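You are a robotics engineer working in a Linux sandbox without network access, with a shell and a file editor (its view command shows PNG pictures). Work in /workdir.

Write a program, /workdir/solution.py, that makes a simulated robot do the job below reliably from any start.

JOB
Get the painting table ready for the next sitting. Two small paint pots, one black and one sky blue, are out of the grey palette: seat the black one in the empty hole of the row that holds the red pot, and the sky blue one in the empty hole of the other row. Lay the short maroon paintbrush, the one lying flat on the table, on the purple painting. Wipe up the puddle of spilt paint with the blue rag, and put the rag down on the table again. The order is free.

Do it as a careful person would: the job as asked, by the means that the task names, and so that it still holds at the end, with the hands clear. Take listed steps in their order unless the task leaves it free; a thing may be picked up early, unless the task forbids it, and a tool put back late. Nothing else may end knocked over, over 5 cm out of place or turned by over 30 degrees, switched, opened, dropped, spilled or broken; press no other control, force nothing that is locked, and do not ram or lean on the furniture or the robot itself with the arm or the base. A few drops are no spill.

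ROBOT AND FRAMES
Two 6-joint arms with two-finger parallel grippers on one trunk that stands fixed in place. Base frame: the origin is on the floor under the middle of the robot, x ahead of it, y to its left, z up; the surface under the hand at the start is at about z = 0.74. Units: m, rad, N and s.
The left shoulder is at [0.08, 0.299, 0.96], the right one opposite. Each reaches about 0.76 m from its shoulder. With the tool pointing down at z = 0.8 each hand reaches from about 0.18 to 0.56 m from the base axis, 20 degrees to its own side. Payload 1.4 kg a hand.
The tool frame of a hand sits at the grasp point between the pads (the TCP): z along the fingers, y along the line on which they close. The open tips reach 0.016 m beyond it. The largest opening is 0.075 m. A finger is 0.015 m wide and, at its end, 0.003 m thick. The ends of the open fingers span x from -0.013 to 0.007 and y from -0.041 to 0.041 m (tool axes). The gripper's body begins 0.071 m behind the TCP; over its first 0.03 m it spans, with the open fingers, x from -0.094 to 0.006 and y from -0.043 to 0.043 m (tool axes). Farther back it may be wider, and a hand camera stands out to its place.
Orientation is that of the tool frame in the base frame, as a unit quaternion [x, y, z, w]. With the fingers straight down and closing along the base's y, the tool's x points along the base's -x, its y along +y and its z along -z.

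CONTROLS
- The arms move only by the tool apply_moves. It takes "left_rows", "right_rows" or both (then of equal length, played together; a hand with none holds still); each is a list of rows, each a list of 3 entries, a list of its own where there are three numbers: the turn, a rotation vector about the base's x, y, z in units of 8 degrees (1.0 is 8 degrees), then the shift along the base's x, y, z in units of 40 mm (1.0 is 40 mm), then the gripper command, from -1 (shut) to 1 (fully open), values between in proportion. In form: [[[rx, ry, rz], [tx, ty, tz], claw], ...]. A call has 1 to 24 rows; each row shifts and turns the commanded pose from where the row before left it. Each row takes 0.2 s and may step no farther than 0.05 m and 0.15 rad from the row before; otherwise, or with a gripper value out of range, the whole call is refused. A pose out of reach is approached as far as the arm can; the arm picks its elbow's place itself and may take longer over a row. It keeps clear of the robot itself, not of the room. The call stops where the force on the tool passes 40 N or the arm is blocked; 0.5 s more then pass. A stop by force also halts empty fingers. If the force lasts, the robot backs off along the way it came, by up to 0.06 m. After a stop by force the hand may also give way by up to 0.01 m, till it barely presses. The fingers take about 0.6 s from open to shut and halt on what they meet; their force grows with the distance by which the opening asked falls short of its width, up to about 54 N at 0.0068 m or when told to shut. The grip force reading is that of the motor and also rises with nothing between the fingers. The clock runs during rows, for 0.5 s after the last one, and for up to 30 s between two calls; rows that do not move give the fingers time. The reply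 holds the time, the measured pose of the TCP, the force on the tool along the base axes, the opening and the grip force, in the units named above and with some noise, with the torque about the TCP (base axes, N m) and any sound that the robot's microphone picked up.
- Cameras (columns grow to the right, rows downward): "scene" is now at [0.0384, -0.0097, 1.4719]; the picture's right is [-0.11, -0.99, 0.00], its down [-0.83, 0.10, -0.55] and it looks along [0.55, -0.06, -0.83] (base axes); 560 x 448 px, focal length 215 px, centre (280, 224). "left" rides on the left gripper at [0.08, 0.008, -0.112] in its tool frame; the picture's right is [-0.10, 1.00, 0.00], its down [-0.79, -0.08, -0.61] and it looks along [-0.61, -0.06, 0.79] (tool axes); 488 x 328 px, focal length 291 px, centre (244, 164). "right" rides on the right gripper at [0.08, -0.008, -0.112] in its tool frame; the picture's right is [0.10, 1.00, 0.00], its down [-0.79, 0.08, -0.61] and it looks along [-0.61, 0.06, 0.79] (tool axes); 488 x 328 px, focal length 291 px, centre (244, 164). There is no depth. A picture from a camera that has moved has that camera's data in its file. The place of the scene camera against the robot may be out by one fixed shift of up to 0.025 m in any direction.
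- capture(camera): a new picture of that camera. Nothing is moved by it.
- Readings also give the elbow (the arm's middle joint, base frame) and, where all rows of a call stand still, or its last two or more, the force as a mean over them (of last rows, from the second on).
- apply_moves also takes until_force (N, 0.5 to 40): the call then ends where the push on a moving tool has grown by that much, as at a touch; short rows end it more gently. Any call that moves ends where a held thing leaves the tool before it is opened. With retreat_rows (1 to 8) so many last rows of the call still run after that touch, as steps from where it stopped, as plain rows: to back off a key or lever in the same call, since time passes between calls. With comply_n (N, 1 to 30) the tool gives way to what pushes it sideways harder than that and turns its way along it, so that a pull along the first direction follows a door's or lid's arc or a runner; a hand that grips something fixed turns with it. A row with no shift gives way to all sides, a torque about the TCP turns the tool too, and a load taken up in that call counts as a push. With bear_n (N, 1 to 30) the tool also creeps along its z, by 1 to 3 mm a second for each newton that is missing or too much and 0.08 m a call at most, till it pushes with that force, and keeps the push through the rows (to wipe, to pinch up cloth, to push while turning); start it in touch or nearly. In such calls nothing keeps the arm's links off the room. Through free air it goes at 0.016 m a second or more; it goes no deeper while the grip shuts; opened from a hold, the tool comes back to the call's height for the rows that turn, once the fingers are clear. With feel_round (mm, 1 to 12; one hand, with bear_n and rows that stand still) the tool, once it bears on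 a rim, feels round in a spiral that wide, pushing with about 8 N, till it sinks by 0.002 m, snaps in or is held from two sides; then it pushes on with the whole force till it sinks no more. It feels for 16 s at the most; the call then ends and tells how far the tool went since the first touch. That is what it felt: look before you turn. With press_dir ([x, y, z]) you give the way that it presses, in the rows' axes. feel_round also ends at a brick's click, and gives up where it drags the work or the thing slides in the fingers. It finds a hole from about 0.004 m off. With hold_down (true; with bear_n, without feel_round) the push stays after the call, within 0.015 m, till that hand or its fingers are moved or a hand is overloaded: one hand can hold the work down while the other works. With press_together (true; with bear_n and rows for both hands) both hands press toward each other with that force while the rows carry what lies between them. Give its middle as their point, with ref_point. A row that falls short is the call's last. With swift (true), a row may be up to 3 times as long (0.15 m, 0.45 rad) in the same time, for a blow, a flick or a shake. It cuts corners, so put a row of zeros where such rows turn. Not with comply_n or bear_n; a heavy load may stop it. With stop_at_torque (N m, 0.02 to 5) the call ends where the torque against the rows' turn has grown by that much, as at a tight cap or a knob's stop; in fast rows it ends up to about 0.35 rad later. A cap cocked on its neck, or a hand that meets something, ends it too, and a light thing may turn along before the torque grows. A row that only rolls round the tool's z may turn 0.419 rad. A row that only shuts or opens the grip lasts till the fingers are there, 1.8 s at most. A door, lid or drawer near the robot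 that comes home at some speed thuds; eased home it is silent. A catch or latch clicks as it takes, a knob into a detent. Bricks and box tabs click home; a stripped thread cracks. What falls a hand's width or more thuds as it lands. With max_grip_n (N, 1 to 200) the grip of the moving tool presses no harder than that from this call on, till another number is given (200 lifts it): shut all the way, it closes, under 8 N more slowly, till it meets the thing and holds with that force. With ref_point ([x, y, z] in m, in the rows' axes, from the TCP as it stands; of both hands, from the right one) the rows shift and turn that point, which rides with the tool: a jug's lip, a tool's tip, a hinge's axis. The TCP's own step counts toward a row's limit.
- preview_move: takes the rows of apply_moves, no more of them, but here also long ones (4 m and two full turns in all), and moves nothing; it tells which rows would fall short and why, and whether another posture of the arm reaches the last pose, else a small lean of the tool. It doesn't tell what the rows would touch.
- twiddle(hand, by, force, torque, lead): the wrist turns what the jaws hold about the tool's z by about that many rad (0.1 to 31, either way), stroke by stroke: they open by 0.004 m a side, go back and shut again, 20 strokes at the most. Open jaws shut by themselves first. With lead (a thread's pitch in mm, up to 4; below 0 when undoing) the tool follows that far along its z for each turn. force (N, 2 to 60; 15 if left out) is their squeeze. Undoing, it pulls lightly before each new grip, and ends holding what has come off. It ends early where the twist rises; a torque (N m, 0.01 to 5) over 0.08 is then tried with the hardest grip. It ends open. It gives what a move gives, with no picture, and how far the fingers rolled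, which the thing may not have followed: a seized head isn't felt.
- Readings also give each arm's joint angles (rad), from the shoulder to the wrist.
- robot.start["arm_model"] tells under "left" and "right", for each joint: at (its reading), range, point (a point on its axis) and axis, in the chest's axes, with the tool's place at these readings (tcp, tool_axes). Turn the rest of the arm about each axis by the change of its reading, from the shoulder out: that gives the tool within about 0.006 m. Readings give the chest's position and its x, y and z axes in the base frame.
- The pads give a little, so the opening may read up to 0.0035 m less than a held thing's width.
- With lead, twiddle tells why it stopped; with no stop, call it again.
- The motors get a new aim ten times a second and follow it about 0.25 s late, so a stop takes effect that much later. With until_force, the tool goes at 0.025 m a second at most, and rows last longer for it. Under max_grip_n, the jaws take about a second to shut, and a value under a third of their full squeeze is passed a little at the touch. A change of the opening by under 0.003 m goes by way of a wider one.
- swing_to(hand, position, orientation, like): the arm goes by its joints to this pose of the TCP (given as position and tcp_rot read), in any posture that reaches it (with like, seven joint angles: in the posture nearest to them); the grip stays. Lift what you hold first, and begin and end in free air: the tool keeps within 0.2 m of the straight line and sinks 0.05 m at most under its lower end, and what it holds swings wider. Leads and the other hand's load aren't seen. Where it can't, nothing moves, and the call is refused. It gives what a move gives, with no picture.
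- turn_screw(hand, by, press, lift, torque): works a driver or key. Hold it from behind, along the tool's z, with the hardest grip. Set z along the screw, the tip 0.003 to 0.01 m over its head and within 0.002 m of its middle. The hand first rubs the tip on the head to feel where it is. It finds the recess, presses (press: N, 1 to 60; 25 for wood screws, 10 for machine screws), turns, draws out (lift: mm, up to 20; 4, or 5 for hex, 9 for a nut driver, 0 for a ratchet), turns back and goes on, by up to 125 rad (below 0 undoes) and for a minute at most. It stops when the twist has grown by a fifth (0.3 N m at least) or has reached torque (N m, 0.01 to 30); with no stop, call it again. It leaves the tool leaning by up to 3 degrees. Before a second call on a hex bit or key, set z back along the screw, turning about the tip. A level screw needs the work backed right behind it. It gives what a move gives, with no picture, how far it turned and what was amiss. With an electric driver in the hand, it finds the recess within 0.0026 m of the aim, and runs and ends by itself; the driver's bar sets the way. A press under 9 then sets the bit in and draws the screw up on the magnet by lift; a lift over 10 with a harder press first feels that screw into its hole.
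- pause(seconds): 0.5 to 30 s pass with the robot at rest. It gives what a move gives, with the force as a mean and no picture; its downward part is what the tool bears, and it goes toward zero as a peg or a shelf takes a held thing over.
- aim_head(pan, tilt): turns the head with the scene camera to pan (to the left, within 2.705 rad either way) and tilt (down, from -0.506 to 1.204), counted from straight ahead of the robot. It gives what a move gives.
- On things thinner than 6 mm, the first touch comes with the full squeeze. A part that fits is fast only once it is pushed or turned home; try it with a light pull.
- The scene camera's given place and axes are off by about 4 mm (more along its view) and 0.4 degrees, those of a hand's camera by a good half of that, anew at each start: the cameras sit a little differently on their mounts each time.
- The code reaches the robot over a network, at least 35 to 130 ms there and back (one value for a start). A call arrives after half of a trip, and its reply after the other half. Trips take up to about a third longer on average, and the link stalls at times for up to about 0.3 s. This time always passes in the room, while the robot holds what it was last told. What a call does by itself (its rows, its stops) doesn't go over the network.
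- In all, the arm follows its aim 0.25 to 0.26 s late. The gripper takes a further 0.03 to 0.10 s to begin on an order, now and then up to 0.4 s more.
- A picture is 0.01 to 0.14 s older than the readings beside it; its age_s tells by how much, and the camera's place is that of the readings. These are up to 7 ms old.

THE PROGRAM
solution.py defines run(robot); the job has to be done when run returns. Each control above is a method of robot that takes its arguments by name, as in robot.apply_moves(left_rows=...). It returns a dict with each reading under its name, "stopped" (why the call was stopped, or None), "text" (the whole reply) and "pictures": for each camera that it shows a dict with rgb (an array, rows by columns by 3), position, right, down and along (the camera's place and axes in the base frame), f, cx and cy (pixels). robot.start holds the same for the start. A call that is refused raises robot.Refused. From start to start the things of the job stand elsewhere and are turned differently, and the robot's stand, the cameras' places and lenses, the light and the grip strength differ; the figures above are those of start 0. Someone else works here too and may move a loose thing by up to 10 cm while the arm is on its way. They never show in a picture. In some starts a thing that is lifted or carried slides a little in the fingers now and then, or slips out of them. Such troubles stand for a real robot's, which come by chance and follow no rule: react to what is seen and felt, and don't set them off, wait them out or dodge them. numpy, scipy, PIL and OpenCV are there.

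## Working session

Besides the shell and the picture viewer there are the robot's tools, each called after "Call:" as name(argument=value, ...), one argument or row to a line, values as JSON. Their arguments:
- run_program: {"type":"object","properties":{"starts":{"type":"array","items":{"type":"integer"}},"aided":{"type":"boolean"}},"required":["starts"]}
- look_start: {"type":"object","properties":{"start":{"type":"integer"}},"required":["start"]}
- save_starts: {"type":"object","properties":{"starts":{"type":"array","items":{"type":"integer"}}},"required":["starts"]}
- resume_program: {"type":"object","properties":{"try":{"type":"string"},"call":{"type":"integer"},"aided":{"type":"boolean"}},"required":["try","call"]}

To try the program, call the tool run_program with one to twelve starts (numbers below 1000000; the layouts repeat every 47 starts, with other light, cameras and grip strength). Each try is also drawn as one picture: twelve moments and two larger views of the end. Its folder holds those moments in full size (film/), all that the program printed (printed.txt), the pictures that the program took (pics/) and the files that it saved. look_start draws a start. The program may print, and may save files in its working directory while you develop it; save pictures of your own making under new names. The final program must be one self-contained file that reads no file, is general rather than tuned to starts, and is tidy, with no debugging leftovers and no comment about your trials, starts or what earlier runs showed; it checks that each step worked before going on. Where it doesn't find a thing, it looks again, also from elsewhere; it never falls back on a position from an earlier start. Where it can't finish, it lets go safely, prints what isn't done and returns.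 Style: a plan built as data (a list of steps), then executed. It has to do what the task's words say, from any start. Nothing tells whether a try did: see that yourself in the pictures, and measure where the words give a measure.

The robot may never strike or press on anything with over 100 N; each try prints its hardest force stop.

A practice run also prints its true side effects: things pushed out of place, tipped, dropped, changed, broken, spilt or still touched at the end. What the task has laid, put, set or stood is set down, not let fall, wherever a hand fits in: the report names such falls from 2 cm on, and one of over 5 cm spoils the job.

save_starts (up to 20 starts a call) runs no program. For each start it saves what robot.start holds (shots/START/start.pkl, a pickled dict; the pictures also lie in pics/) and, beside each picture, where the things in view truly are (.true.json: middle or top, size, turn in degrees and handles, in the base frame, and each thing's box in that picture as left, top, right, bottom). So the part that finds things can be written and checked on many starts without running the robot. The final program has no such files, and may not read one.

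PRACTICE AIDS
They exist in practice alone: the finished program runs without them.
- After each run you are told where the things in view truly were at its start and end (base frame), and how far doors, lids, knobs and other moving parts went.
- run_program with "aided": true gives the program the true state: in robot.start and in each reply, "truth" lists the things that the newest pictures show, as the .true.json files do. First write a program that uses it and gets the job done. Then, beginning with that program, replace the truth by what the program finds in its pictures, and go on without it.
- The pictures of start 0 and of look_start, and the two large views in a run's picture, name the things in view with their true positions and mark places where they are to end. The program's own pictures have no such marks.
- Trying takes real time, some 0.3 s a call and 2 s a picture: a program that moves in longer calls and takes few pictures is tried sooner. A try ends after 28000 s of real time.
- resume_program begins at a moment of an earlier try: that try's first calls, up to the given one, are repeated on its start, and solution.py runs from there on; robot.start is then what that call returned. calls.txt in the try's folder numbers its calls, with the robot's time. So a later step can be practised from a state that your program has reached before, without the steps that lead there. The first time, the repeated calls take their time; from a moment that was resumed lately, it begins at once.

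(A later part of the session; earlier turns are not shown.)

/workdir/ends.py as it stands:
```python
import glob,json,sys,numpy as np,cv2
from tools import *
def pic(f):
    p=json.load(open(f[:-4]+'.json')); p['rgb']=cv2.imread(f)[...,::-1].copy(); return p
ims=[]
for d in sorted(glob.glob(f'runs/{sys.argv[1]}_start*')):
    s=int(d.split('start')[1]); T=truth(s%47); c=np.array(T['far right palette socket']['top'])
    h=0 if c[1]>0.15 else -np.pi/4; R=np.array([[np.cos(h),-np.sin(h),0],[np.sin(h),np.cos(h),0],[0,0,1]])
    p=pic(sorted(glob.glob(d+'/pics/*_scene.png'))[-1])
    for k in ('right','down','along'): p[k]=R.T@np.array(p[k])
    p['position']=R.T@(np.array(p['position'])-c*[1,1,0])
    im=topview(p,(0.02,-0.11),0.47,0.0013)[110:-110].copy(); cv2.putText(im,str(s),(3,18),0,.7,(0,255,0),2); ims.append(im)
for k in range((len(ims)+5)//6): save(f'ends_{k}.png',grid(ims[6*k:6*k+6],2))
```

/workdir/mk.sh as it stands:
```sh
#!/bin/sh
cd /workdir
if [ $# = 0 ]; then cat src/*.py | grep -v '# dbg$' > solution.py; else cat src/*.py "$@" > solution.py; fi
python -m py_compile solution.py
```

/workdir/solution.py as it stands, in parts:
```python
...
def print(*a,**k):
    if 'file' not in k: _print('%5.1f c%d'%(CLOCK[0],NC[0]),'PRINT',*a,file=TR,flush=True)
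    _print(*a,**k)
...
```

```bash
cd /workdir; ./mk.sh; md5sum solution.py; grep -c "dbg" solution.py; for d in runs/032_start*; do echo "== $d"; grep -h "PLAN pot\|at hole\|STOPPED\|SOUND\|PRINT\|paint left" $d/trace.txt | grep -v "PLAN pot.* 753.5\] \[[0-9. -]* 753.5\]" | cut -c1-150; done; python3 ends.py 032; python3 resid.py 032
```

```text
a359ac13fa7a42bfc481ff9e63695442  solution.py
0
== runs/032_start14106
 29.9 c45 PLAN pot [229.0 227.0 753.5] [490.3 310.1 765.5] 1.88 left h1.09 t-0.00 l0.00 h0.72 t-0.00 l0.00
 74.2 c72    at hole [-0.5 -0.4 0.4][-0.2 0.1]
 83.7 c78 PLAN pot [393.0 227.0 753.5] [487.0 265.8 765.5] 0.67 left h-0.22 t0.07 l0.00 h-0.78 t0.07 l0.00
127.2 c108    at hole [-0.3 0.0 -0.2][-0.3 1.1]
290.2 c193  p26 paint left 122
296.3 c197 PRINT The painting table is ready.
== runs/032_start18848
 29.6 c16 PLAN pot [207.0 377.0 753.5] [490.3 359.0 765.5] 3.84 left h0.38 t-0.49 l-0.00 h1.64 t-0.49 l0.00
 76.5 c47 PLAN pot [325.0 351.0 753.5] [490.5 359.0 765.5] 0.66 left h0.19 t0.07 l0.00 h0.74 t0.07 l0.00
120.4 c75    at hole [-0.1 0.1 -0.6][0.4 -0.2]
129.2 c81 PLAN pot [307.0 203.0 753.5] [489.7 316.4 765.5] 0.72 left h-0.37 t0.07 l0.00 h0.74 t0.07 l0.00
175.8 c108    at hole [-1.1 -0.8 1.0][-1.0 -1.4]
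343.0 c197  p32 paint left 100
349.0 c201 PRINT The painting table is ready.
== runs/032_start18853
 29.3 c16 PLAN pot [243.0 221.0 753.5] [495.0 303.1 765.5] 0.99 left h-1.31 t0.07 l-0.00 h0.71 t0.07 l0.00
 73.2 c43    at hole [-0.2 0.4 -0.6][0.6 0.2]
 82.6 c49 PLAN pot [401.0 223.0 753.5] [493.9 260.4 765.5] 0.67 left h-0.22 t0.07 l0.00 h-0.79 t0.07 l0.00
126.4 c78    at hole [-0.1 -0.2 -0.2][-0.3 0.3]
275.1 c162  p27 paint left 156
281.4 c166 PRINT The painting table is ready.
== runs/032_start18876
 31.4 c16 PLAN pot [429.0 295.0 753.5] [488.6 354.3 765.5] 0.67 left h-0.01 t0.07 l0.00 h0.73 t0.07 l0.00
 83.3 c51    at hole [-0.3 0.0 -0.3][-0.0 -0.3]
 93.1 c94 PLAN pot [219.0 325.0 753.5] [487.8 311.2 765.5] 3.54 left h0.16 t-0.42 l0.00 h-1.57 t-0.42 l0.00
147.0 c129 PLAN pot [321.0 315.0 753.5] [487.8 311.5 765.5] 0.71 left h0.06 t0.07 l0.00 h-0.77 t0.07 l0.00
192.8 c157    at hole [-0.4 -0.0 0.1][-1.2 -0.4]
357.6 c244  p34 paint left 112
363.9 c248 PRINT The painting table is ready.
== runs/032_start18895
 29.8 c16 PLAN pot [203.0 373.0 753.5] [491.1 363.9 765.5] 3.95 left h0.07 t-0.49 l0.00 h1.75 t-0.49 l0.00
 75.5 c46 PLAN pot [323.0 351.0 753.5] [494.8 366.3 765.5] 0.67 left h0.19 t0.07 l0.00 h0.75 t0.07 l0.00
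119.4 c74    at hole [-0.1 0.3 -0.4][0.3 0.4]
128.6 c80 PLAN pot [307.0 205.0 753.5] [492.4 324.5 765.5] 0.71 left h-0.37 t0.07 l0.00 h0.76 t0.07 l0.00
174.7 c109    at hole [-0.6 -0.6 0.3][0.4 -1.8]
333.2 c196  p31 paint left 102
339.3 c200 PRINT The painting table is ready.
== runs/032_start18900
 30.1 c30 PLAN pot [231.0 227.0 753.5] [492.4 309.5 765.5] 1.49 left h-1.20 t-0.07 l0.00 h-0.98 t-0.07 l0.00
 75.2 c57    at hole [-0.1 0.6 -0.2][0.7 -0.6]
 85.3 c63 PLAN pot [393.0 229.0 753.5] [491.2 264.6 765.5] 0.67 left h-0.21 t0.07 l-0.00 h-0.78 t0.07 l0.00
131.8 c93    at hole [-0.6 0.1 0.2][-0.4 1.2]
298.5 c178  p27 paint left 98
304.8 c182 PRINT The painting table is ready.
== runs/032_start18923
 30.0 c16 PLAN pot [429.0 299.0 753.5] [493.2 361.8 765.5] 0.65 left h-0.00 t0.07 l0.00 h0.74 t0.07 l0.00
 71.2 c43    at hole [-0.6 -0.3 0.0][-0.1 -0.5]
 80.2 c75 PLAN pot [219.0 331.0 753.5] [492.1 320.3 765.5] 2.74 left h-1.11 t-0.14 l0.00 h-0.95 t-0.14 l0.00
130.0 c111 PLAN pot [321.0 323.0 753.5] [491.9 320.4 765.5] 0.70 left h0.09 t0.07 l0.00 h0.75 t0.07 l0.00
171.6 c137    at hole [-0.7 -0.5 0.5][0.0 -1.7]
330.6 c224  p30 paint left 101
336.7 c228 PRINT The painting table is ready.
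== runs/032_start18942
 30.2 c16 PLAN pot [205.0 377.0 753.5] [493.7 364.3 765.5] 3.90 left h0.29 t-0.49 l0.00 h1.75 t-0.49 l0.00
 79.2 c47 PLAN pot [323.0 355.0 753.5] [496.0 365.2 765.5] 0.64 left h0.21 t0.07 l0.00 h0.75 t0.07 l0.00
123.8 c74    at hole [0.1 0.2 -0.4][0.8 0.0]
133.5 c80 PLAN pot [305.0 203.0 753.5] [494.0 322.4 765.5] 0.69 left h-0.38 t0.07 l0.00 h0.75 t0.07 l0.00
180.6 c108    at hole [-0.9 -0.8 0.5][0.9 -2.2]
359.1 c196  p31 paint left 105
365.3 c200 PRINT The painting table is ready.
== runs/032_start18947
 29.5 c35 PLAN pot [231.0 229.0 753.5] [490.7 309.6 765.5] 1.64 left h-1.09 t-0.00 l0.00 h-0.78 t-0.00 l0.00
 73.8 c63    at hole [-0.4 0.9 0.2][0.1 -0.2]
 83.6 c69 PLAN pot [391.0 231.0 753.5] [489.6 267.3 765.5] 0.68 left h-0.21 t0.07 l0.00 h-0.78 t0.07 l0.00
123.6 c96    at hole [-0.2 -0.2 -0.2][-0.3 0.6]
275.6 c180  p26 paint left 98
281.8 c184 PRINT The painting table is ready.
== runs/032_start18970
 29.0 c16 PLAN pot [431.0 299.0 753.5] [489.9 359.3 765.5] 0.66 left h-0.00 t0.07 l0.00 h0.74 t0.07 l0.00
 70.4 c44    at hole [-0.4 -0.0 -0.2][0.2 -0.1]
 78.8 c90 PLAN pot [221.0 329.0 753.5] [489.1 315.6 765.5] 2.65 left h1.08 t-0.14 l0.00 h-0.96 t-0.14 l0.00
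126.1 c124 PLAN pot [321.0 319.0 753.5] [490.1 313.5 765.5] 0.71 left h0.07 t0.07 l0.00 h-0.77 t0.07 l0.00
173.8 c156    at hole [-0.6 0.1 0.3][-0.4 0.4]
330.0 c244  p33 paint left 104
335.9 c248 PRINT The painting table is ready.
== runs/032_start18989
 30.4 c16 PLAN pot [205.0 373.0 753.5] [494.2 364.0 765.5] 3.96 left h0.27 t-0.49 l0.00 h1.75 t-0.49 l0.00
 76.8 c47 PLAN pot [325.0 347.0 753.5] [493.9 363.7 765.5] 0.68 left h0.18 t0.07 l0.00 h0.75 t0.07 l0.00
120.5 c76    at hole [-0.3 0.6 -0.7][1.1 0.6]
129.4 c82 PLAN pot [305.0 199.0 753.5] [490.9 314.5 765.5] 0.72 left h-0.39 t0.07 l0.00 h-0.77 t0.07 l0.00
173.7 c110    at hole [-0.6 0.2 0.2][-0.1 1.2]
346.9 c197  p32 paint left 89
353.0 c201 PRINT The painting table is ready.
== runs/032_start19017
 28.7 c16 PLAN pot [427.0 297.0 753.5] [497.4 362.8 765.5] 0.63 left h-0.01 t0.07 l0.00 h0.74 t0.07 l0.00
 71.7 c46    at hole [-0.5 -0.1 -0.2][0.1 -0.5]
 80.2 c91 PLAN pot [219.0 329.0 753.5] [494.3 318.4 765.5] 3.54 left h0.18 t-0.42 l0.00 h-1.56 t-0.42 l0.00
127.2 c125 PLAN pot [321.0 321.0 753.5] [494.2 318.7 765.5] 0.72 left h0.08 t0.07 l0.00 h0.74 t0.07 l0.00
167.6 c151    at hole [-0.6 -0.7 0.3][0.9 -1.9]
325.2 c239  p31 paint left 96
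331.2 c243 PRINT The painting table is ready.
14106 puddle 9992 drops 0 smears 17 fine 204
18848 puddle 9448 drops 0 smears 104 fine 161
18853 puddle 9392 drops 0 smears 158 fine 257
18876 puddle 10196 drops 0 smears 4 fine 159
18895 puddle 10092 drops 0 smears 23 fine 204
18900 puddle 10024 drops 0 smears 0 fine 25
18923 puddle 9708 drops 0 smears 21 fine 230
18942 puddle 9732 drops 0 smears 1 fine 93
18947 puddle 10300 drops 0 smears 38 fine 109
18970 puddle 10260 drops 0 smears 81 fine 158
18989 puddle 9884 drops 0 smears 31 fine 67
19017 puddle 9644 drops 0 smears 27 fine 114
```

View /workdir/ends_0.png

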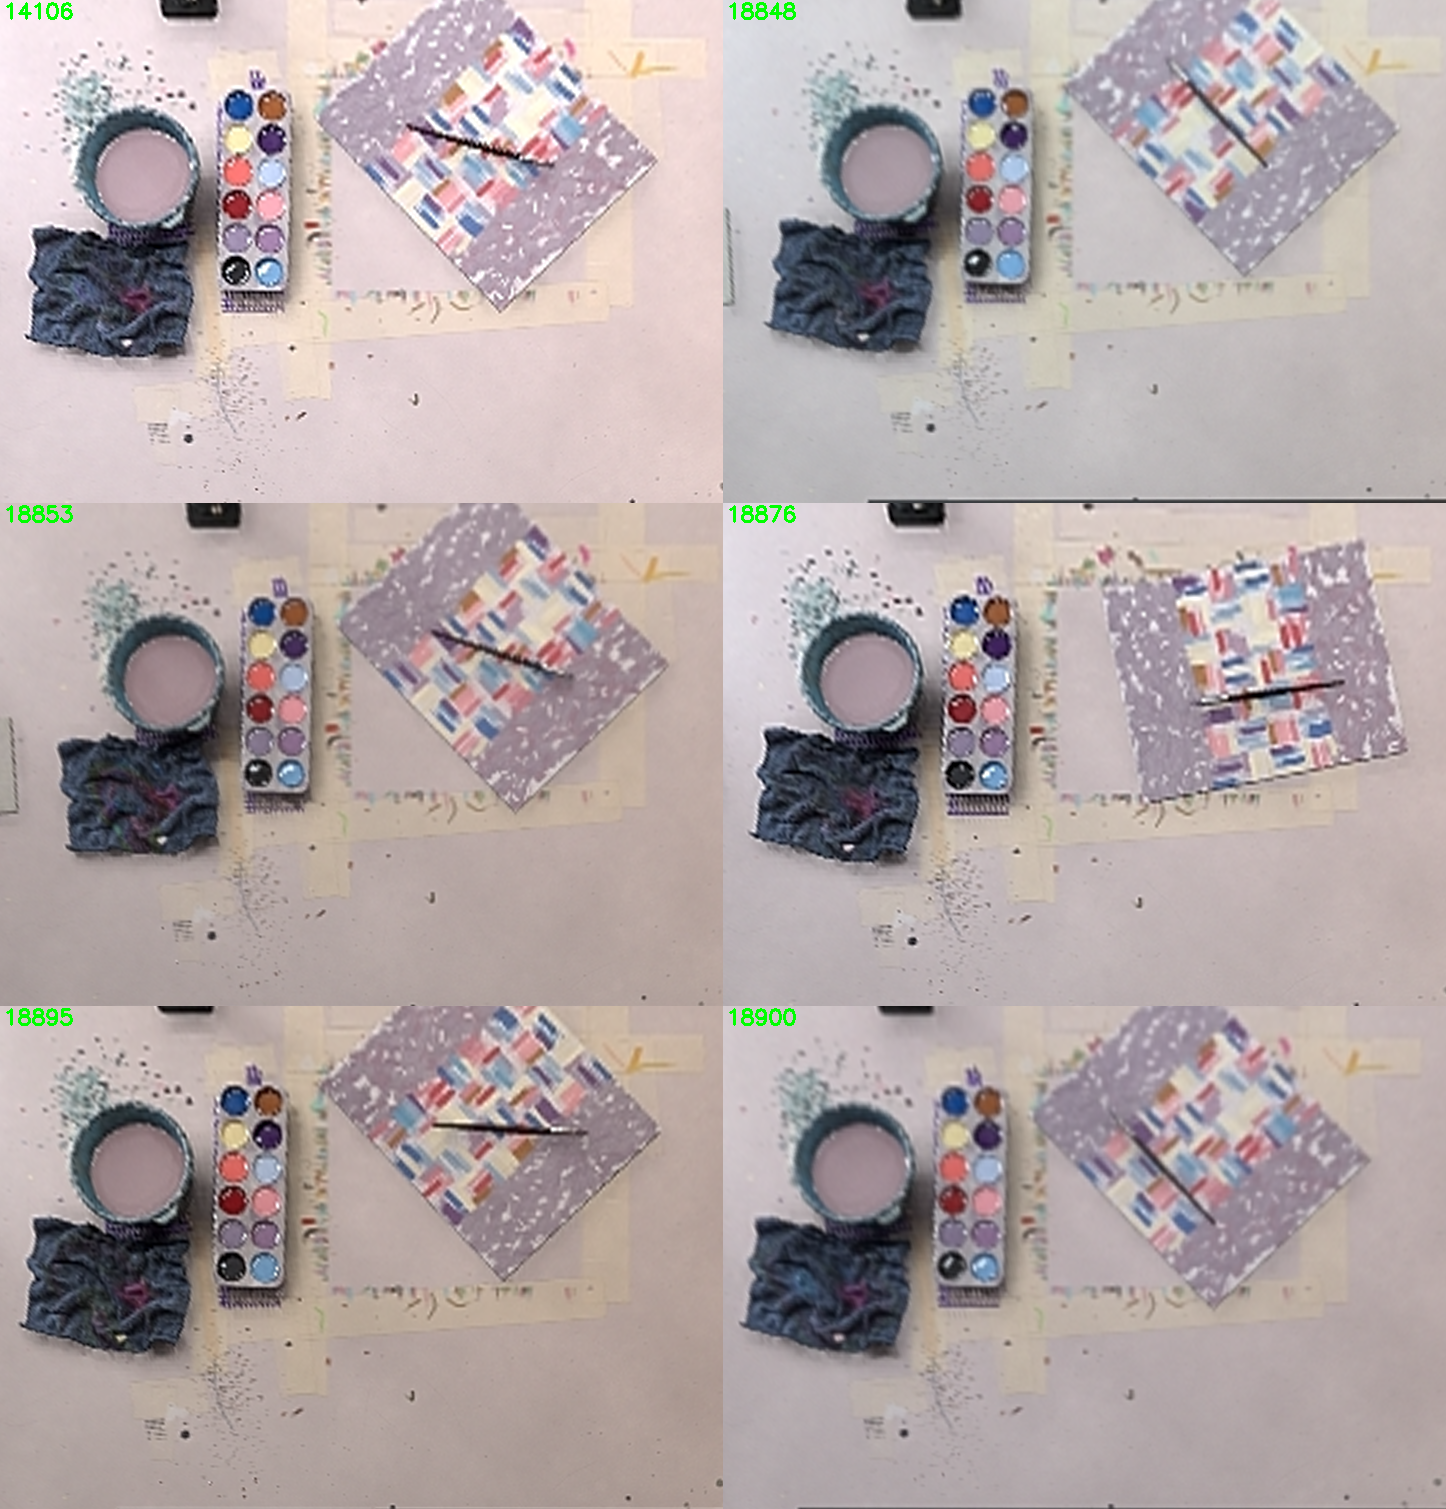

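View /workdir/ends_1.png

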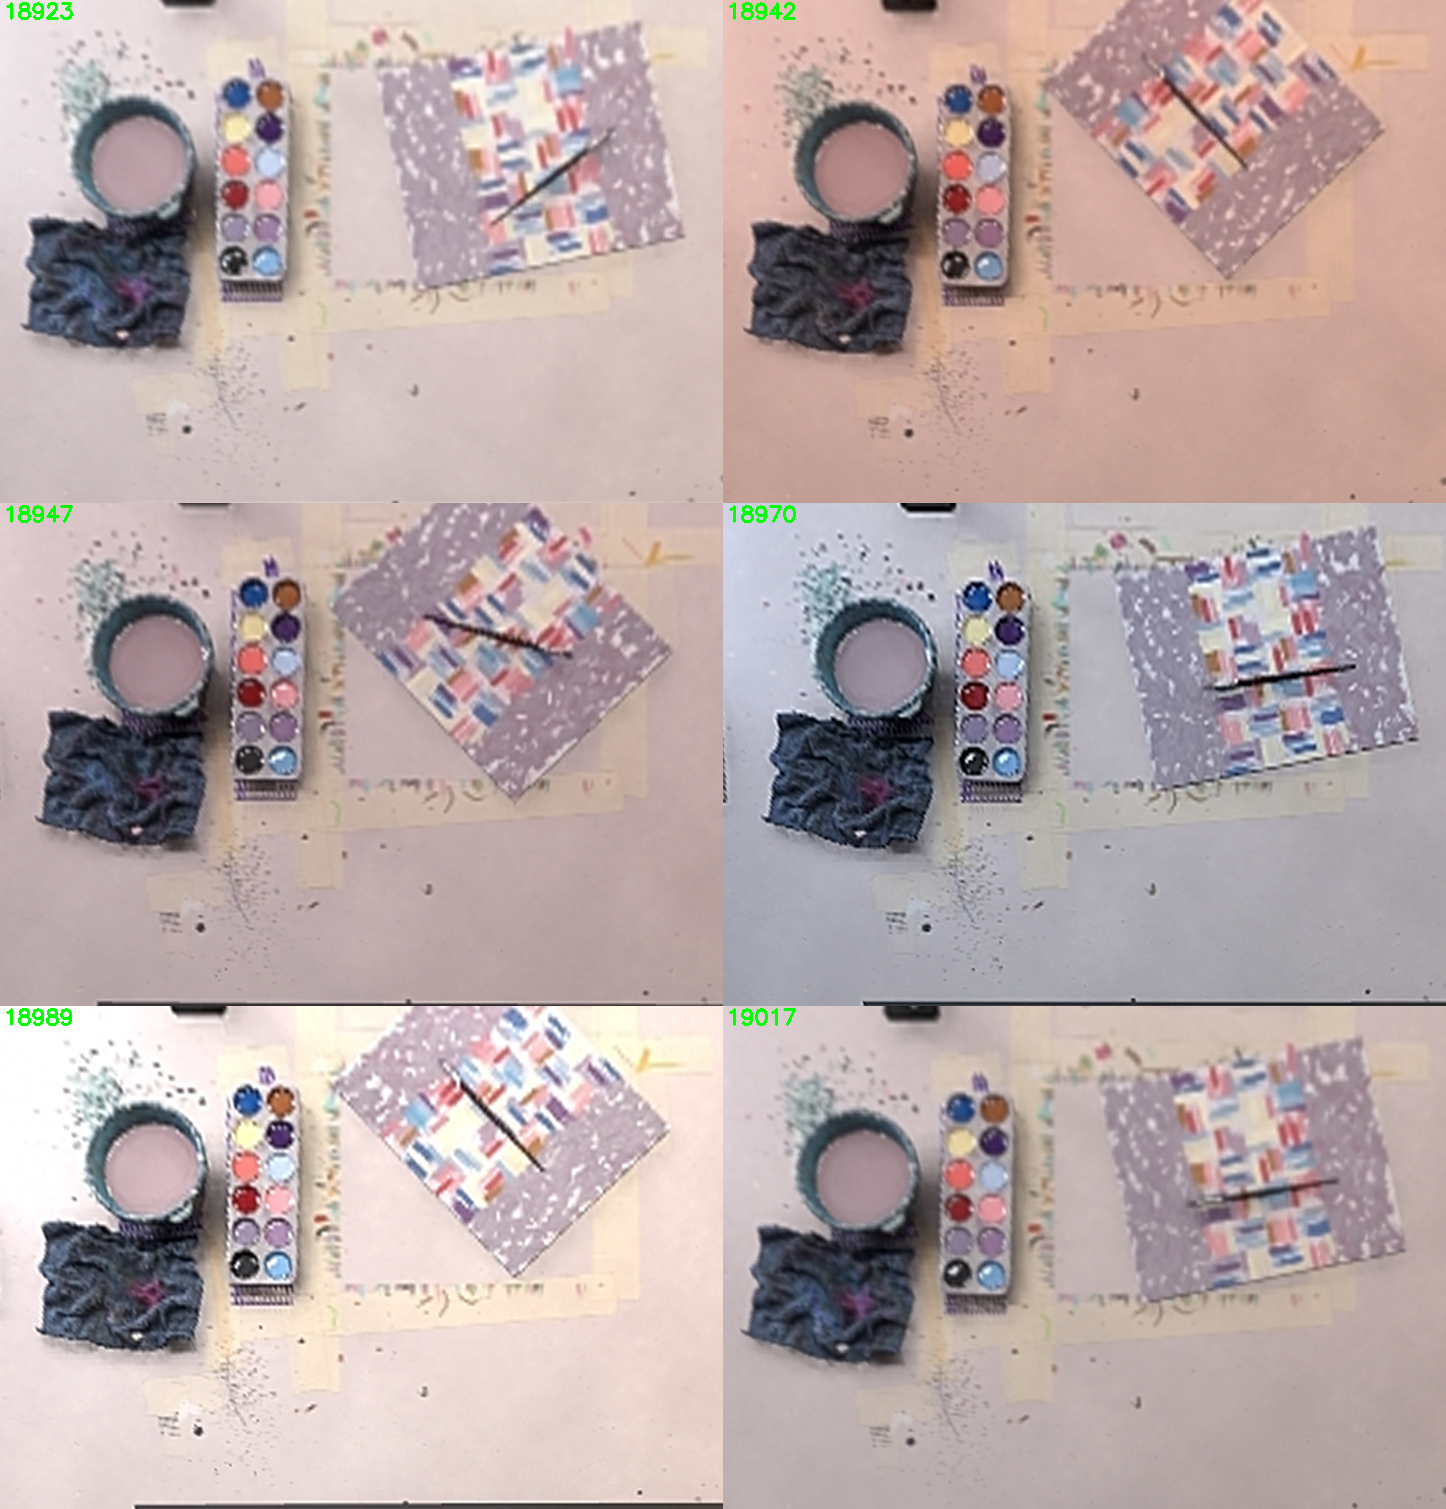

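```bash
cd /workdir; cp solution.py final_v3.py; awk 'length>120' solution.py | wc -l; grep -nE "open\(|pickle|truth|imwrite|\.info" solution.py; python3 -m pyflakes solution.py 2>&1 | head -3; python3 -c "print([47*(600+i)+l for i,l in enumerate((2,4,7,12,15,18,22,28,32,36,39,46))])"
```

```text
0
python3.13: No module named pyflakes
[28202, 28251, 28301, 28353, 28403, 28453, 28504, 28557, 28608, 28659, 28709, 28763]
```

Call:
run_program(
  starts=[28202,28251,28301,28353,28403,28453,28504,28557,28608,28659,28709,28763],
)

```text
start 28202: the program ran to its end; ended at 396 s after 228 calls; force stops 0; side effects: none; picture: runs/033_start28202/film.png
truly, at the start (base frame, m): black paint pot middle [0.25, 0.329, 0.748], turned -107.0 degrees; near right palette socket top [0.541, 0.311, 0.743], turned 180.0 degrees; sky blue paint pot middle [0.339, 0.095, 0.748], turned -106.0 degrees; far right palette socket top [0.54, 0.269, 0.743], turned 180.0 degrees; short maroon paintbrush middle [0.293, -0.056, 0.744], turned -165.0 degrees; painted canvas panel middle [0.682, -0.104, 0.742], turned 9.0 degrees; paint rag middle [0.517, 0.479, 0.749]; painting table top [0.569, 0.265, 0.74], turned 180.0 degrees; mauve paint pot middle [0.582, 0.268, 0.751], turned 5.0 degrees; grey paint pot middle [0.583, 0.31, 0.751], turned -32.0 degrees; pink paint pot middle [0.624, 0.267, 0.751], turned -32.0 degrees; red paint pot middle [0.625, 0.309, 0.751], turned -69.0 degrees; paint palette middle [0.646, 0.288, 0.748], turned 179.0 degrees; rinse bowl middle [0.641, 0.413, 0.766], turned -145.0 degrees; ice blue paint pot middle [0.666, 0.266, 0.751], turned 116.0 degrees; coral paint pot middle [0.667, 0.308, 0.751], turned 5.0 degrees
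truly, at the end (base frame, m): black paint pot middle [0.541, 0.311, 0.751], turned -129.0 degrees; near right palette socket top [0.541, 0.311, 0.743], turned 180.0 degrees; sky blue paint pot middle [0.54, 0.269, 0.751], turned -113.0 degrees; far right palette socket top [0.54, 0.269, 0.743], turned 180.0 degrees; short maroon paintbrush middle [0.635, -0.094, 0.748], turned 100.0 degrees; painted canvas panel middle [0.681, -0.104, 0.742], turned 9.0 degrees; paint rag middle [0.533, 0.443, 0.755]; painting table top [0.569, 0.265, 0.74], turned 180.0 degrees
The painting table is ready.

start 28251: the program ran to its end; ended at 331 s after 195 calls; force stops 0; side effects: none; picture: runs/033_start28251/film.png
truly, at the start (base frame, m): black paint pot middle [0.477, 0.032, 0.748], turned -145.0 degrees; near right palette socket top [0.638, -0.056, 0.743], turned 135.0 degrees; sky blue paint pot middle [0.357, 0.057, 0.748], turned 53.0 degrees; far right palette socket top [0.608, -0.085, 0.743], turned 135.0 degrees; short maroon paintbrush middle [0.322, -0.181, 0.744], turned 145.0 degrees; painted canvas panel middle [0.585, -0.465, 0.742], turned 55.0 degrees; paint rag middle [0.74, 0.08, 0.749]; painting table top [0.625, -0.109, 0.74], turned 135.0 degrees; mauve paint pot middle [0.637, -0.116, 0.751], turned -40.0 degrees; pink paint pot middle [0.666, -0.146, 0.751], turned -77.0 degrees; grey paint pot middle [0.667, -0.087, 0.751], turned -77.0 degrees; ice blue paint pot middle [0.695, -0.176, 0.751], turned 71.0 degrees; paint palette middle [0.695, -0.147, 0.748], turned 134.0 degrees; red paint pot middle [0.696, -0.117, 0.751], turned -114.0 degrees; violet paint pot middle [0.724, -0.207, 0.751], turned -3.0 degrees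; coral paint pot middle [0.725, -0.147, 0.751], turned -40.0 degrees
truly, at the end (base frame, m): black paint pot middle [0.638, -0.056, 0.751], turned 171.0 degrees; near right palette socket top [0.638, -0.056, 0.743], turned 135.0 degrees; sky blue paint pot middle [0.607, -0.085, 0.751], turned 1.0 degrees; far right palette socket top [0.608, -0.085, 0.743], turned 135.0 degrees; short maroon paintbrush middle [0.544, -0.437, 0.748], turned 147.0 degrees; painted canvas panel middle [0.586, -0.465, 0.742], turned 55.0 degrees; paint rag middle [0.733, 0.088, 0.749]; painting table top [0.625, -0.109, 0.74], turned 135.0 degrees; tablet middle [0.571, 0.541, 1.034], turned 136.0 degrees
The painting table is ready.

start 28301: the program ran to its end; ended at 330 s after 183 calls; force stops 1, the hardest at 40 N; side effects: none; picture: runs/033_start28301/film.png
truly, at the start (base frame, m): black paint pot middle [0.281, 0.296, 0.748], turned -167.0 degrees; near right palette socket top [0.491, 0.311, 0.743], turned -180.0 degrees; sky blue paint pot middle [0.312, 0.192, 0.748], turned 38.0 degrees; far right palette socket top [0.49, 0.269, 0.743], turned -180.0 degrees; short maroon paintbrush middle [0.225, -0.05, 0.744], turned -123.0 degrees; painted canvas panel middle [0.601, -0.022, 0.742], turned -88.0 degrees; paint rag middle [0.467, 0.48, 0.749]; painting table top [0.519, 0.265, 0.74], turned -180.0 degrees; grey paint pot middle [0.533, 0.31, 0.751], turned -32.0 degrees; mauve paint pot middle [0.532, 0.268, 0.751], turned 5.0 degrees; red paint pot middle [0.575, 0.309, 0.751], turned -69.0 degrees; pink paint pot middle [0.574, 0.267, 0.751], turned -32.0 degrees; rinse bowl middle [0.591, 0.413, 0.766], turned -145.0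 degrees; paint palette middle [0.596, 0.288, 0.748], turned 179.0 degrees; coral paint pot middle [0.617, 0.309, 0.751], turned 5.0 degrees; ice blue paint pot middle [0.616, 0.267, 0.751], turned 116.0 degrees
truly, at the end (base frame, m): black paint pot middle [0.491, 0.312, 0.751], turned -124.0 degrees; near right palette socket top [0.491, 0.311, 0.743], turned 180.0 degrees; sky blue paint pot middle [0.49, 0.269, 0.751], turned 20.0 degrees; far right palette socket top [0.49, 0.269, 0.743], turned 180.0 degrees; short maroon paintbrush middle [0.605, -0.033, 0.748], turned -46.0 degrees; painted canvas panel middle [0.599, -0.025, 0.742], turned -88.0 degrees; paint rag middle [0.467, 0.478, 0.749]; painting table top [0.519, 0.265, 0.74], turned -180.0 degrees
lay the brush on the painting: the left arm was stopped: stopped in row 1 (left hand): the force on the tool passed its limit at 40 N (the readings are from after the stop); the commanded pose is now the measured one
The painting table is ready.

start 28353: the program ran to its end; ended at 313 s after 185 calls; force stops 0; side effects: none; picture: runs/033_start28353/film.png
truly, at the start (base frame, m): black paint pot middle [0.503, 0.009, 0.748], turned -31.0 degrees; near right palette socket top [0.638, -0.056, 0.743], turned 135.0 degrees; sky blue paint pot middle [0.406, -0.071, 0.748], turned -131.0 degrees; far right palette socket top [0.608, -0.085, 0.743], turned 135.0 degrees; short maroon paintbrush middle [0.553, -0.05, 0.744], turned 35.0 degrees; painted canvas panel middle [0.394, -0.405, 0.742], turned 135.0 degrees; paint rag middle [0.74, 0.08, 0.749]; painting table top [0.625, -0.109, 0.74], turned 135.0 degrees; mauve paint pot middle [0.637, -0.116, 0.751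], turned -40.0 degrees
truly, at the end (base frame, m): black paint pot middle [0.638, -0.056, 0.751], turned -70.0 degrees; near right palette socket top [0.638, -0.056, 0.743], turned 135.0 degrees; sky blue paint pot middle [0.607, -0.086, 0.751], turned -163.0 degrees; far right palette socket top [0.608, -0.085, 0.743], turned 135.0 degrees; short maroon paintbrush middle [0.414, -0.396, 0.748], turned 31.0 degrees; painted canvas panel middle [0.394, -0.405, 0.742], turned 135.0 degrees; paint rag middle [0.72, 0.101, 0.748]; painting table top [0.625, -0.109, 0.74], turned 135.0 degrees; tablet middle [0.571, 0.541, 1.034], turned 136.0 degrees
The painting table is ready.

start 28403: the program ran to its end; ended at 303 s after 179 calls; force stops 0; side effects: none; picture: runs/033_start28403/film.png
truly, at the start (base frame, m): black paint pot middle [0.488, -0.137, 0.748], turned -31.0 degrees; near right palette socket top [0.603, -0.092, 0.743], turned 135.0 degrees; sky blue paint pot middle [0.397, -0.063, 0.748], turned -38.0 degrees; far right palette socket top [0.572, -0.121, 0.743], turned 135.0 degrees; short maroon paintbrush middle [0.305, -0.242, 0.744], turned -83.0 degrees; painted canvas panel middle [0.547, -0.469, 0.742], turned -64.0 degrees; paint rag middle [0.705, 0.044, 0.749]; painting table top [0.59, -0.144, 0.74], turned 135.0 degrees; mauve paint pot middle [0.601, -0.151, 0.751], turned -40.0 degrees; pink paint pot middle [0.63, -0.181, 0.751], turned -77.0 degrees; ice blue paint pot middle [0.659, -0.212, 0.751], turned 71.0 degrees; paint palette middle [0.66, -0.182, 0.748], turned 134.0 degrees; violet paint pot middle [0.689, -0.242, 0.751], turned -3.0 degrees; grey paint pot middle [0.632, -0.122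, 0.751], turned -77.0 degrees; red paint pot middle [0.661, -0.152, 0.751], turned -114.0 degrees; brown paint pot middle [0.718, -0.272, 0.751], turned -40.0 degrees
truly, at the end (base frame, m): black paint pot middle [0.603, -0.092, 0.751], turned -59.0 degrees; near right palette socket top [0.603, -0.092, 0.743], turned 135.0 degrees; sky blue paint pot middle [0.572, -0.121, 0.751], turned -72.0 degrees; far right palette socket top [0.572, -0.121, 0.743], turned 135.0 degrees; short maroon paintbrush middle [0.535, -0.442, 0.748], turned -108.0 degrees; painted canvas panel middle [0.548, -0.47, 0.742], turned -64.0 degrees; paint rag middle [0.708, 0.055, 0.749]; painting table top [0.59, -0.144, 0.74], turned 135.0 degrees; tablet middle [0.535, 0.506, 1.034], turned 136.0 degrees
The painting table is ready.

start 28453: the program ran to its end; ended at 428 s after 244 calls; force stops 0; side effects: none; picture: runs/033_start28453/film.png
truly, at the start (base frame, m): black paint pot middle [0.409, 0.113, 0.748], turned -125.0 degrees; near right palette socket top [0.603, -0.092, 0.743], turned 135.0 degrees; sky blue paint pot middle [0.287, -0.031, 0.748], turned 162.0 degrees; far right palette socket top [0.572, -0.121, 0.743], turned 135.0 degrees; short maroon paintbrush middle [0.203, -0.136, 0.744], turned 125.0 degrees; painted canvas panel middle [0.5, -0.446, 0.742], turned -177.0 degrees; paint rag middle [0.705, 0.044, 0.749]; painting table top [0.59, -0.144, 0.74], turned 135.0 degrees; mauve paint pot middle [0.601, -0.151, 0.751], turned -40.0 degrees; pink paint pot middle [0.63, -0.181, 0.751], turned -77.0 degrees; grey paint pot middle [0.632, -0.122, 0.751], turned -77.0 degrees; ice blue paint pot middle [0.659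, -0.212, 0.751], turned 71.0 degrees; paint palette middle [0.66, -0.182, 0.748], turned 134.0 degrees; red paint pot middle [0.661, -0.152, 0.751], turned -114.0 degrees; violet paint pot middle [0.689, -0.242, 0.751], turned -3.0 degrees; coral paint pot middle [0.69, -0.183, 0.751], turned -40.0 degrees
truly, at the end (base frame, m): black paint pot middle [0.602, -0.092, 0.751], turned -173.0 degrees; near right palette socket top [0.603, -0.092, 0.743], turned 135.0 degrees; sky blue paint pot middle [0.572, -0.12, 0.751], turned 111.0 degrees; far right palette socket top [0.572, -0.121, 0.743], turned 135.0 degrees; short maroon paintbrush middle [0.506, -0.417, 0.748], turned 77.0 degrees; painted canvas panel middle [0.501, -0.446, 0.742], turned -177.0 degrees; paint rag middle [0.716, 0.04, 0.749]; painting table top [0.59, -0.144, 0.74], turned 135.0 degrees; tablet middle [0.535, 0.506, 1.034], turned 137.0 degrees
The painting table is ready.

start 28504: the program ran to its end; ended at 432 s after 245 calls; force stops 0; side effects: none; picture: runs/033_start28504/film.png
truly, at the start (base frame, m): black paint pot middle [0.402, 0.082, 0.748], turned 16.0 degrees; near right palette socket top [0.603, -0.092, 0.743], turned 135.0 degrees; sky blue paint pot middle [0.409, -0.174, 0.748], turned -38.0 degrees; far right palette socket top [0.572, -0.121, 0.743], turned 135.0 degrees; short maroon paintbrush middle [0.294, -0.17, 0.744], turned 54.0 degrees; painted canvas panel middle [0.503, -0.45, 0.742], turned -132.0 degrees; paint rag middle [0.705, 0.044, 0.749]; painting table top [0.59, -0.144, 0.74], turned 135.0 degrees; mauve paint pot middle [0.601, -0.151, 0.751], turned -40.0 degrees; pink paint pot middle [0.63, -0.181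, 0.751], turned -77.0 degrees; grey paint pot middle [0.632, -0.122, 0.751], turned -77.0 degrees; ice blue paint pot middle [0.659, -0.212, 0.751], turned 71.0 degrees; paint palette middle [0.66, -0.182, 0.748], turned 134.0 degrees; red paint pot middle [0.661, -0.152, 0.751], turned -114.0 degrees; violet paint pot middle [0.689, -0.242, 0.751], turned -3.0 degrees; coral paint pot middle [0.69, -0.183, 0.751], turned -40.0 degrees
truly, at the end (base frame, m): black paint pot middle [0.603, -0.092, 0.751], turned -25.0 degrees; near right palette socket top [0.602, -0.092, 0.743], turned 135.0 degrees; sky blue paint pot middle [0.572, -0.121, 0.751], turned -52.0 degrees; far right palette socket top [0.572, -0.121, 0.743], turned 135.0 degrees; short maroon paintbrush middle [0.497, -0.457, 0.748], turned 4.0 degrees; painted canvas panel middle [0.503, -0.449, 0.742], turned -132.0 degrees; paint rag middle [0.719, 0.05, 0.75]; painting table top [0.59, -0.144, 0.74], turned 135.0 degrees; tablet middle [0.535, 0.506, 1.034], turned 136.0 degrees
The painting table is ready.

start 28557: the program ran to its end; ended at 289 s after 173 calls; force stops 0; side effects: none; picture: runs/033_start28557/film.png
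truly, at the start (base frame, m): black paint pot middle [0.433, 0.059, 0.748], turned 112.0 degrees; near right palette socket top [0.638, -0.056, 0.743], turned 135.0 degrees; sky blue paint pot middle [0.458, -0.143, 0.748], turned 143.0 degrees; far right palette socket top [0.608, -0.085, 0.743], turned 135.0 degrees; short maroon paintbrush middle [0.308, -0.222, 0.744], turned -121.0 degrees; painted canvas panel middle [0.508, -0.429, 0.742], turned 55.0 degrees; paint rag middle [0.74, 0.08, 0.749]; painting table top [0.625, -0.109, 0.74], turned 135.0 degrees; mauve paint pot middle [0.637, -0.116, 0.751], turned -40.0 degrees; pink paint pot middle [0.666, -0.146, 0.751], turned -77.0 degrees; grey paint pot middle [0.667, -0.087, 0.751], turned -77.0 degrees; ice blue paint pot middle [0.695, -0.176, 0.751], turned 71.0 degrees; paint palette middle [0.695, -0.147, 0.748], turned 134.0 degrees; red paint pot middle [0.696, -0.117, 0.751], turned -114.0 degrees; violet paint pot middle [0.724, -0.207, 0.751], turned -3.0 degrees
truly, at the end (base frame, m): black paint pot middle [0.638, -0.056, 0.751], turned 61.0 degrees; near right palette socket top [0.638, -0.056, 0.743], turned 135.0 degrees; sky blue paint pot middle [0.608, -0.085, 0.751], turned 126.0 degrees; far right palette socket top [0.608, -0.085, 0.743], turned 135.0 degrees; short maroon paintbrush middle [0.503, -0.426, 0.748], turned -168.0 degrees; painted canvas panel middle [0.507, -0.427, 0.742], turned 55.0 degrees; paint rag middle [0.733, 0.081, 0.749]; painting table top [0.625, -0.109, 0.74], turned 135.0 degrees; tablet middle [0.571, 0.541, 1.034], turned 136.0 degrees
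The painting table is ready.

start 28608: the program ran to its end; ended at 407 s after 234 calls; force stops 0; side effects: none; picture: runs/033_start28608/film.png
truly, at the start (base frame, m): black paint pot middle [0.349, -0.018, 0.748], turned -56.0 degrees; near right palette socket top [0.567, -0.127, 0.743], turned 135.0 degrees; sky blue paint pot middle [0.305, -0.208, 0.748], turned 74.0 degrees; far right palette socket top [0.537, -0.156, 0.743], turned 135.0 degrees; short maroon paintbrush middle [0.272, -0.342, 0.744], turned 176.0 degrees; painted canvas panel middle [0.52, -0.537, 0.742], turned -131.0 degrees; paint rag middle [0.669, 0.009, 0.749]; painting table top [0.554, -0.18, 0.74], turned 135.0 degrees; mauve paint pot middle [0.566, -0.186, 0.751], turned -40.0 degrees; pink paint pot middle [0.595, -0.217, 0.751], turned -77.0 degrees; grey paint pot middle [0.596, -0.157, 0.751], turned -77.0 degrees; ice blue paint pot middle [0.624, -0.247, 0.751], turned 71.0 degrees; paint palette middle [0.625, -0.217, 0.748], turned 134.0 degrees; red paint pot middle [0.625, -0.188, 0.751], turned -114.0 degrees; violet paint pot middle [0.653, -0.277, 0.751], turned -3.0 degrees; coral paint pot middle [0.654, -0.218, 0.751], turned -40.0 degrees
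truly, at the end (base frame, m): black paint pot middle [0.568, -0.127, 0.751], turned -127.0 degrees; near right palette socket top [0.568, -0.127, 0.743], turned 135.0 degrees; sky blue paint pot middle [0.537, -0.156, 0.751], turned 57.0 degrees; far right palette socket top [0.537, -0.156, 0.743], turned 135.0 degrees; short maroon paintbrush middle [0.511, -0.54, 0.748], turned -105.0 degrees; painted canvas panel middle [0.519, -0.537, 0.742], turned -131.0 degrees; paint rag middle [0.668, 0.016, 0.748]; painting table top [0.554, -0.18, 0.74], turned 135.0 degrees; tablet middle [0.5, 0.471, 1.034], turned 137.0 degrees
The painting table is ready.

start 28659: the program ran to its end; ended at 342 s after 202 calls; force stops 0; side effects: none; picture: runs/033_start28659/film.png
truly, at the start (base frame, m): black paint pot middle [0.435, 0.1, 0.748], turned -44.0 degrees; near right palette socket top [0.638, -0.056, 0.743], turned 135.0 degrees; sky blue paint pot middle [0.464, -0.106, 0.748], turned -100.0 degrees; far right palette socket top [0.608, -0.085, 0.743], turned 135.0 degrees; short maroon paintbrush middle [0.3, -0.213, 0.744], turned 155.0 degrees; painted canvas panel middle [0.501, -0.473, 0.742], turned 94.0 degrees; paint rag middle [0.74, 0.08, 0.749]; painting table top [0.625, -0.109, 0.74], turned 135.0 degrees; mauve paint pot middle [0.637, -0.116, 0.751], turned -40.0 degrees; pink paint pot middle [0.666, -0.146, 0.751], turned -77.0 degrees; grey paint pot middle [0.667, -0.087, 0.751], turned -77.0 degrees
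truly, at the end (base frame, m): black paint pot middle [0.637, -0.057, 0.751], turned -100.0 degrees; near right palette socket top [0.638, -0.057, 0.743], turned 135.0 degrees; sky blue paint pot middle [0.607, -0.086, 0.751], turned -132.0 degrees; far right palette socket top [0.607, -0.086, 0.743], turned 135.0 degrees; short maroon paintbrush middle [0.489, -0.468, 0.748], turned 153.0 degrees; painted canvas panel middle [0.501, -0.473, 0.742], turned 94.0 degrees; paint rag middle [0.728, 0.087, 0.749]; painting table top [0.625, -0.109, 0.74], turned 135.0 degrees; tablet middle [0.571, 0.541, 1.034], turned 137.0 degrees
The painting table is ready.

start 28709: the program ran to its end; ended at 415 s after 234 calls; force stops 0; side effects: none; picture: runs/033_start28709/film.png
truly, at the start (base frame, m): black paint pot middle [0.489, 0.066, 0.748], turned -103.0 degrees; near right palette socket top [0.638, -0.056, 0.743], turned 135.0 degrees; sky blue paint pot middle [0.353, 0.019, 0.748], turned 159.0 degrees; far right palette socket top [0.608, -0.085, 0.743], turned 135.0 degrees; short maroon paintbrush middle [0.318, -0.095, 0.744], turned -141.0 degrees; painted canvas panel middle [0.418, -0.353, 0.742], turned -131.0 degrees; paint rag middle [0.74, 0.08, 0.749]; painting table top [0.625, -0.109, 0.74], turned 135.0 degrees; mauve paint pot middle [0.637, -0.116, 0.751], turned -40.0 degrees; pink paint pot middle [0.666, -0.146, 0.751], turned -77.0 degrees; grey paint pot middle [0.667, -0.087, 0.751], turned -77.0 degrees; ice blue paint pot middle [0.695, -0.176, 0.751], turned 71.0 degrees; paint palette middle [0.695, -0.147, 0.748], turned 134.0 degrees; red paint pot middle [0.696, -0.117, 0.751], turned -114.0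 degrees; violet paint pot middle [0.724, -0.207, 0.751], turned -3.0 degrees; coral paint pot middle [0.725, -0.147, 0.751], turned -40.0 degrees
truly, at the end (base frame, m): black paint pot middle [0.638, -0.057, 0.751], turned -149.0 degrees; near right palette socket top [0.638, -0.057, 0.743], turned 135.0 degrees; sky blue paint pot middle [0.608, -0.085, 0.751], turned 112.0 degrees; far right palette socket top [0.607, -0.086, 0.743], turned 135.0 degrees; short maroon paintbrush middle [0.411, -0.35, 0.748], turned -173.0 degrees; painted canvas panel middle [0.417, -0.35, 0.742], turned -131.0 degrees; paint rag middle [0.72, 0.083, 0.749]; painting table top [0.625, -0.109, 0.74], turned 135.0 degrees; tablet middle [0.571, 0.541, 1.034], turned 136.0 degrees
The painting table is ready.

start 28763: the program ran to its end; ended at 300 s after 172 calls; force stops 0; side effects: none; picture: runs/033_start28763/film.png
truly, at the start (base frame, m): black paint pot middle [0.474, -0.12, 0.748], turned -171.0 degrees; near right palette socket top [0.603, -0.092, 0.743], turned 135.0 degrees; sky blue paint pot middle [0.482, -0.004, 0.748], turned -124.0 degrees; far right palette socket top [0.572, -0.121, 0.743], turned 135.0 degrees; short maroon paintbrush middle [0.358, -0.214, 0.744], turned -110.0 degrees; painted canvas panel middle [0.472, -0.463, 0.742], turned -56.0 degrees; paint rag middle [0.705, 0.044, 0.749]; painting table top [0.59, -0.144, 0.74], turned 135.0 degrees; mauve paint pot middle [0.601, -0.151, 0.751], turned -40.0 degrees; pink paint pot middle [0.63, -0.181, 0.751], turned -77.0 degrees; grey paint pot middle [0.632, -0.122, 0.751], turned -77.0 degrees; ice blue paint pot middle [0.659, -0.212, 0.751],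 turned 71.0 degrees; paint palette middle [0.66, -0.182, 0.748], turned 134.0 degrees; red paint pot middle [0.661, -0.152, 0.751], turned -114.0 degrees; coral paint pot middle [0.69, -0.183, 0.751], turned -40.0 degrees; violet paint pot middle [0.689, -0.242, 0.751], turned -3.0 degrees
truly, at the end (base frame, m): black paint pot middle [0.603, -0.091, 0.751], turned 156.0 degrees; near right palette socket top [0.603, -0.092, 0.743], turned 135.0 degrees; sky blue paint pot middle [0.572, -0.12, 0.751], turned -162.0 degrees; far right palette socket top [0.572, -0.121, 0.743], turned 135.0 degrees; short maroon paintbrush middle [0.468, -0.448, 0.748], turned -117.0 degrees; painted canvas panel middle [0.472, -0.464, 0.742], turned -56.0 degrees; paint rag middle [0.708, 0.045, 0.749]; painting table top [0.59, -0.144, 0.74], turned 135.0 degrees; tablet middle [0.535, 0.506, 1.034], turned 136.0 degrees
The painting table is ready.
```

```bash
cd /workdir; md5sum solution.py final_v3.py; python3 ends.py 033; python3 resid.py 033; sed -n '95,140p' runs/033_start28301/calls.txt | awk '{printf "%s | ", $0} NR%6==0{print ""}'; echo; ls runs/033_start28301/pics | grep png | tail -12 | tr '\n' ' '; ls runs/033_start28301/film; sed -n '/^def pick_brush/,/^def brush_is_laid/p' solution.py
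```

```text
a359ac13fa7a42bfc481ff9e63695442  solution.py
a359ac13fa7a42bfc481ff9e63695442  final_v3.py
28202 puddle 10024 drops 0 smears 27 fine 121
28251 puddle 10216 drops 0 smears 0 fine 119
28301 puddle 10184 drops 0 smears 10 fine 98
28353 puddle 10044 drops 0 smears 16 fine 148
28403 puddle 10432 drops 0 smears 0 fine 101
28453 puddle 10196 drops 0 smears 0 fine 8
28504 puddle 10140 drops 0 smears 0 fine 249
28557 puddle 9820 drops 0 smears 0 fine 130
28608 puddle 10052 drops 0 smears 0 fine 88
28659 puddle 10896 drops 0 smears 38 fine 84
28709 puddle 10036 drops 0 smears 0 fine 68
28763 puddle 10228 drops 0 smears 0 fine 23
95 166.4 s apply_moves | 96 169.8 s apply_moves | 97 170.9 s aim_head | 98 171.0 s capture | 99 182.5 s preview_move | 100 185.8 s apply_moves | 
101 189.5 s apply_moves | 102 190.7 s apply_moves | 103 190.8 s capture | 104 192.3 s apply_moves | 105 192.4 s capture | 106 193.5 s apply_moves | 
107 194.3 s apply_moves | 108 195.1 s apply_moves | 109 195.9 s apply_moves | 110 196.7 s apply_moves | 111 197.5 s apply_moves | 112 200.8 s apply_moves | 
113 201.8 s apply_moves | 114 203.0 s apply_moves | 115 207.8 s apply_moves | 116 209.1 s apply_moves | 117 209.8 s apply_moves | 118 210.6 s apply_moves | 
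119 211.4 s apply_moves | 120 212.2 s apply_moves | 121 213.1 s apply_moves | 122 214.4 s apply_moves | 123 215.4 s apply_moves | 124 216.2 s apply_moves | 
125 217.7 s apply_moves | 126 221.2 s apply_moves | 127 223.8 s apply_moves | 128 224.9 s aim_head | 129 225.0 s capture | 130 233.5 s apply_moves | 
131 236.9 s apply_moves | 132 238.1 s apply_moves | 133 239.5 s apply_moves | 134 240.3 s apply_moves | 135 241.1 s apply_moves | 136 241.9 s apply_moves | 
137 242.7 s apply_moves | 138 243.5 s apply_moves | 139 244.3 s apply_moves | 140 245.2 s apply_moves | 
089_left.png 095_left.png 101_scene.png 108_left.png 110_left.png 120_scene.png 126_left.png 129_left.png 155_scene.png 209_left.png 211_left.png 216_scene.png 00_0s.png
01_20s.png
02_40s.png
03_65s.png
04_85s.png
05_114s.png
06_137s.png
07_166s.png
08_203s.png
09_252s.png
10_296s.png
11_330s.png
def pick_brush(grasp, brush):
    """Lines the fingers up with the brush by the hand's camera and grips it at the table's level."""
    arm = grasp.arm
    position, axes = grasp.pose(brush.middle, grasp.heading, grasp.lean)
    arm.set_fingers(MAX_OPENING)
    arm.leave_park(position + 0.06 * UP, axes)
    for gap in (0.025, 0.009):
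        brush = locate_brush(arm.look(), brush, position + axes @ BRUSH_IN_HAND)
        if brush is None:
            raise Trouble("the brush is no longer where it was seen")
        grasp.heading += wrapped(2 * (brush.heading - grasp.heading)) / 2
        position, axes = grasp.pose(brush.middle, grasp.heading, grasp.lean)
        if not arm.chain.reaches(position, axes):
            raise Trouble("the brush is out of this grasp's reach")
        arm.set_fingers(BRUSH_OPENING if gap < 0.02 else POT_OPENING)
        arm.carry(position + gap * UP + arm.aim[0] - arm.position, axes, 2 * GENTLE)
    arm.touch_down(position)
    arm.ease()
    arm.close_on("the brush", 0.002, 0.013, 20)
    arm.rise(LIFT)


def lay_brush(job):
    painting = job.find("the painting", lambda survey: survey.painting)
    brush = job.find("the brush", lambda survey: survey.brush)
    grasp = plan_brush_move(job.arms, brush, job.survey.obstacles("brush"), painting)
    if grasp is None:
        raise Trouble("no grasp takes the brush to the painting")
    pick_brush(grasp, brush)
    laying = plan_laying(grasp, painting, grasp.arm.aim)
    if laying is None:
        raise Trouble("the painting is out of this grasp's reach")
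    grasp.arm.set_down(*laying[1:])
    grasp.arm.release(0.022)


def brush_is_laid(job):
```

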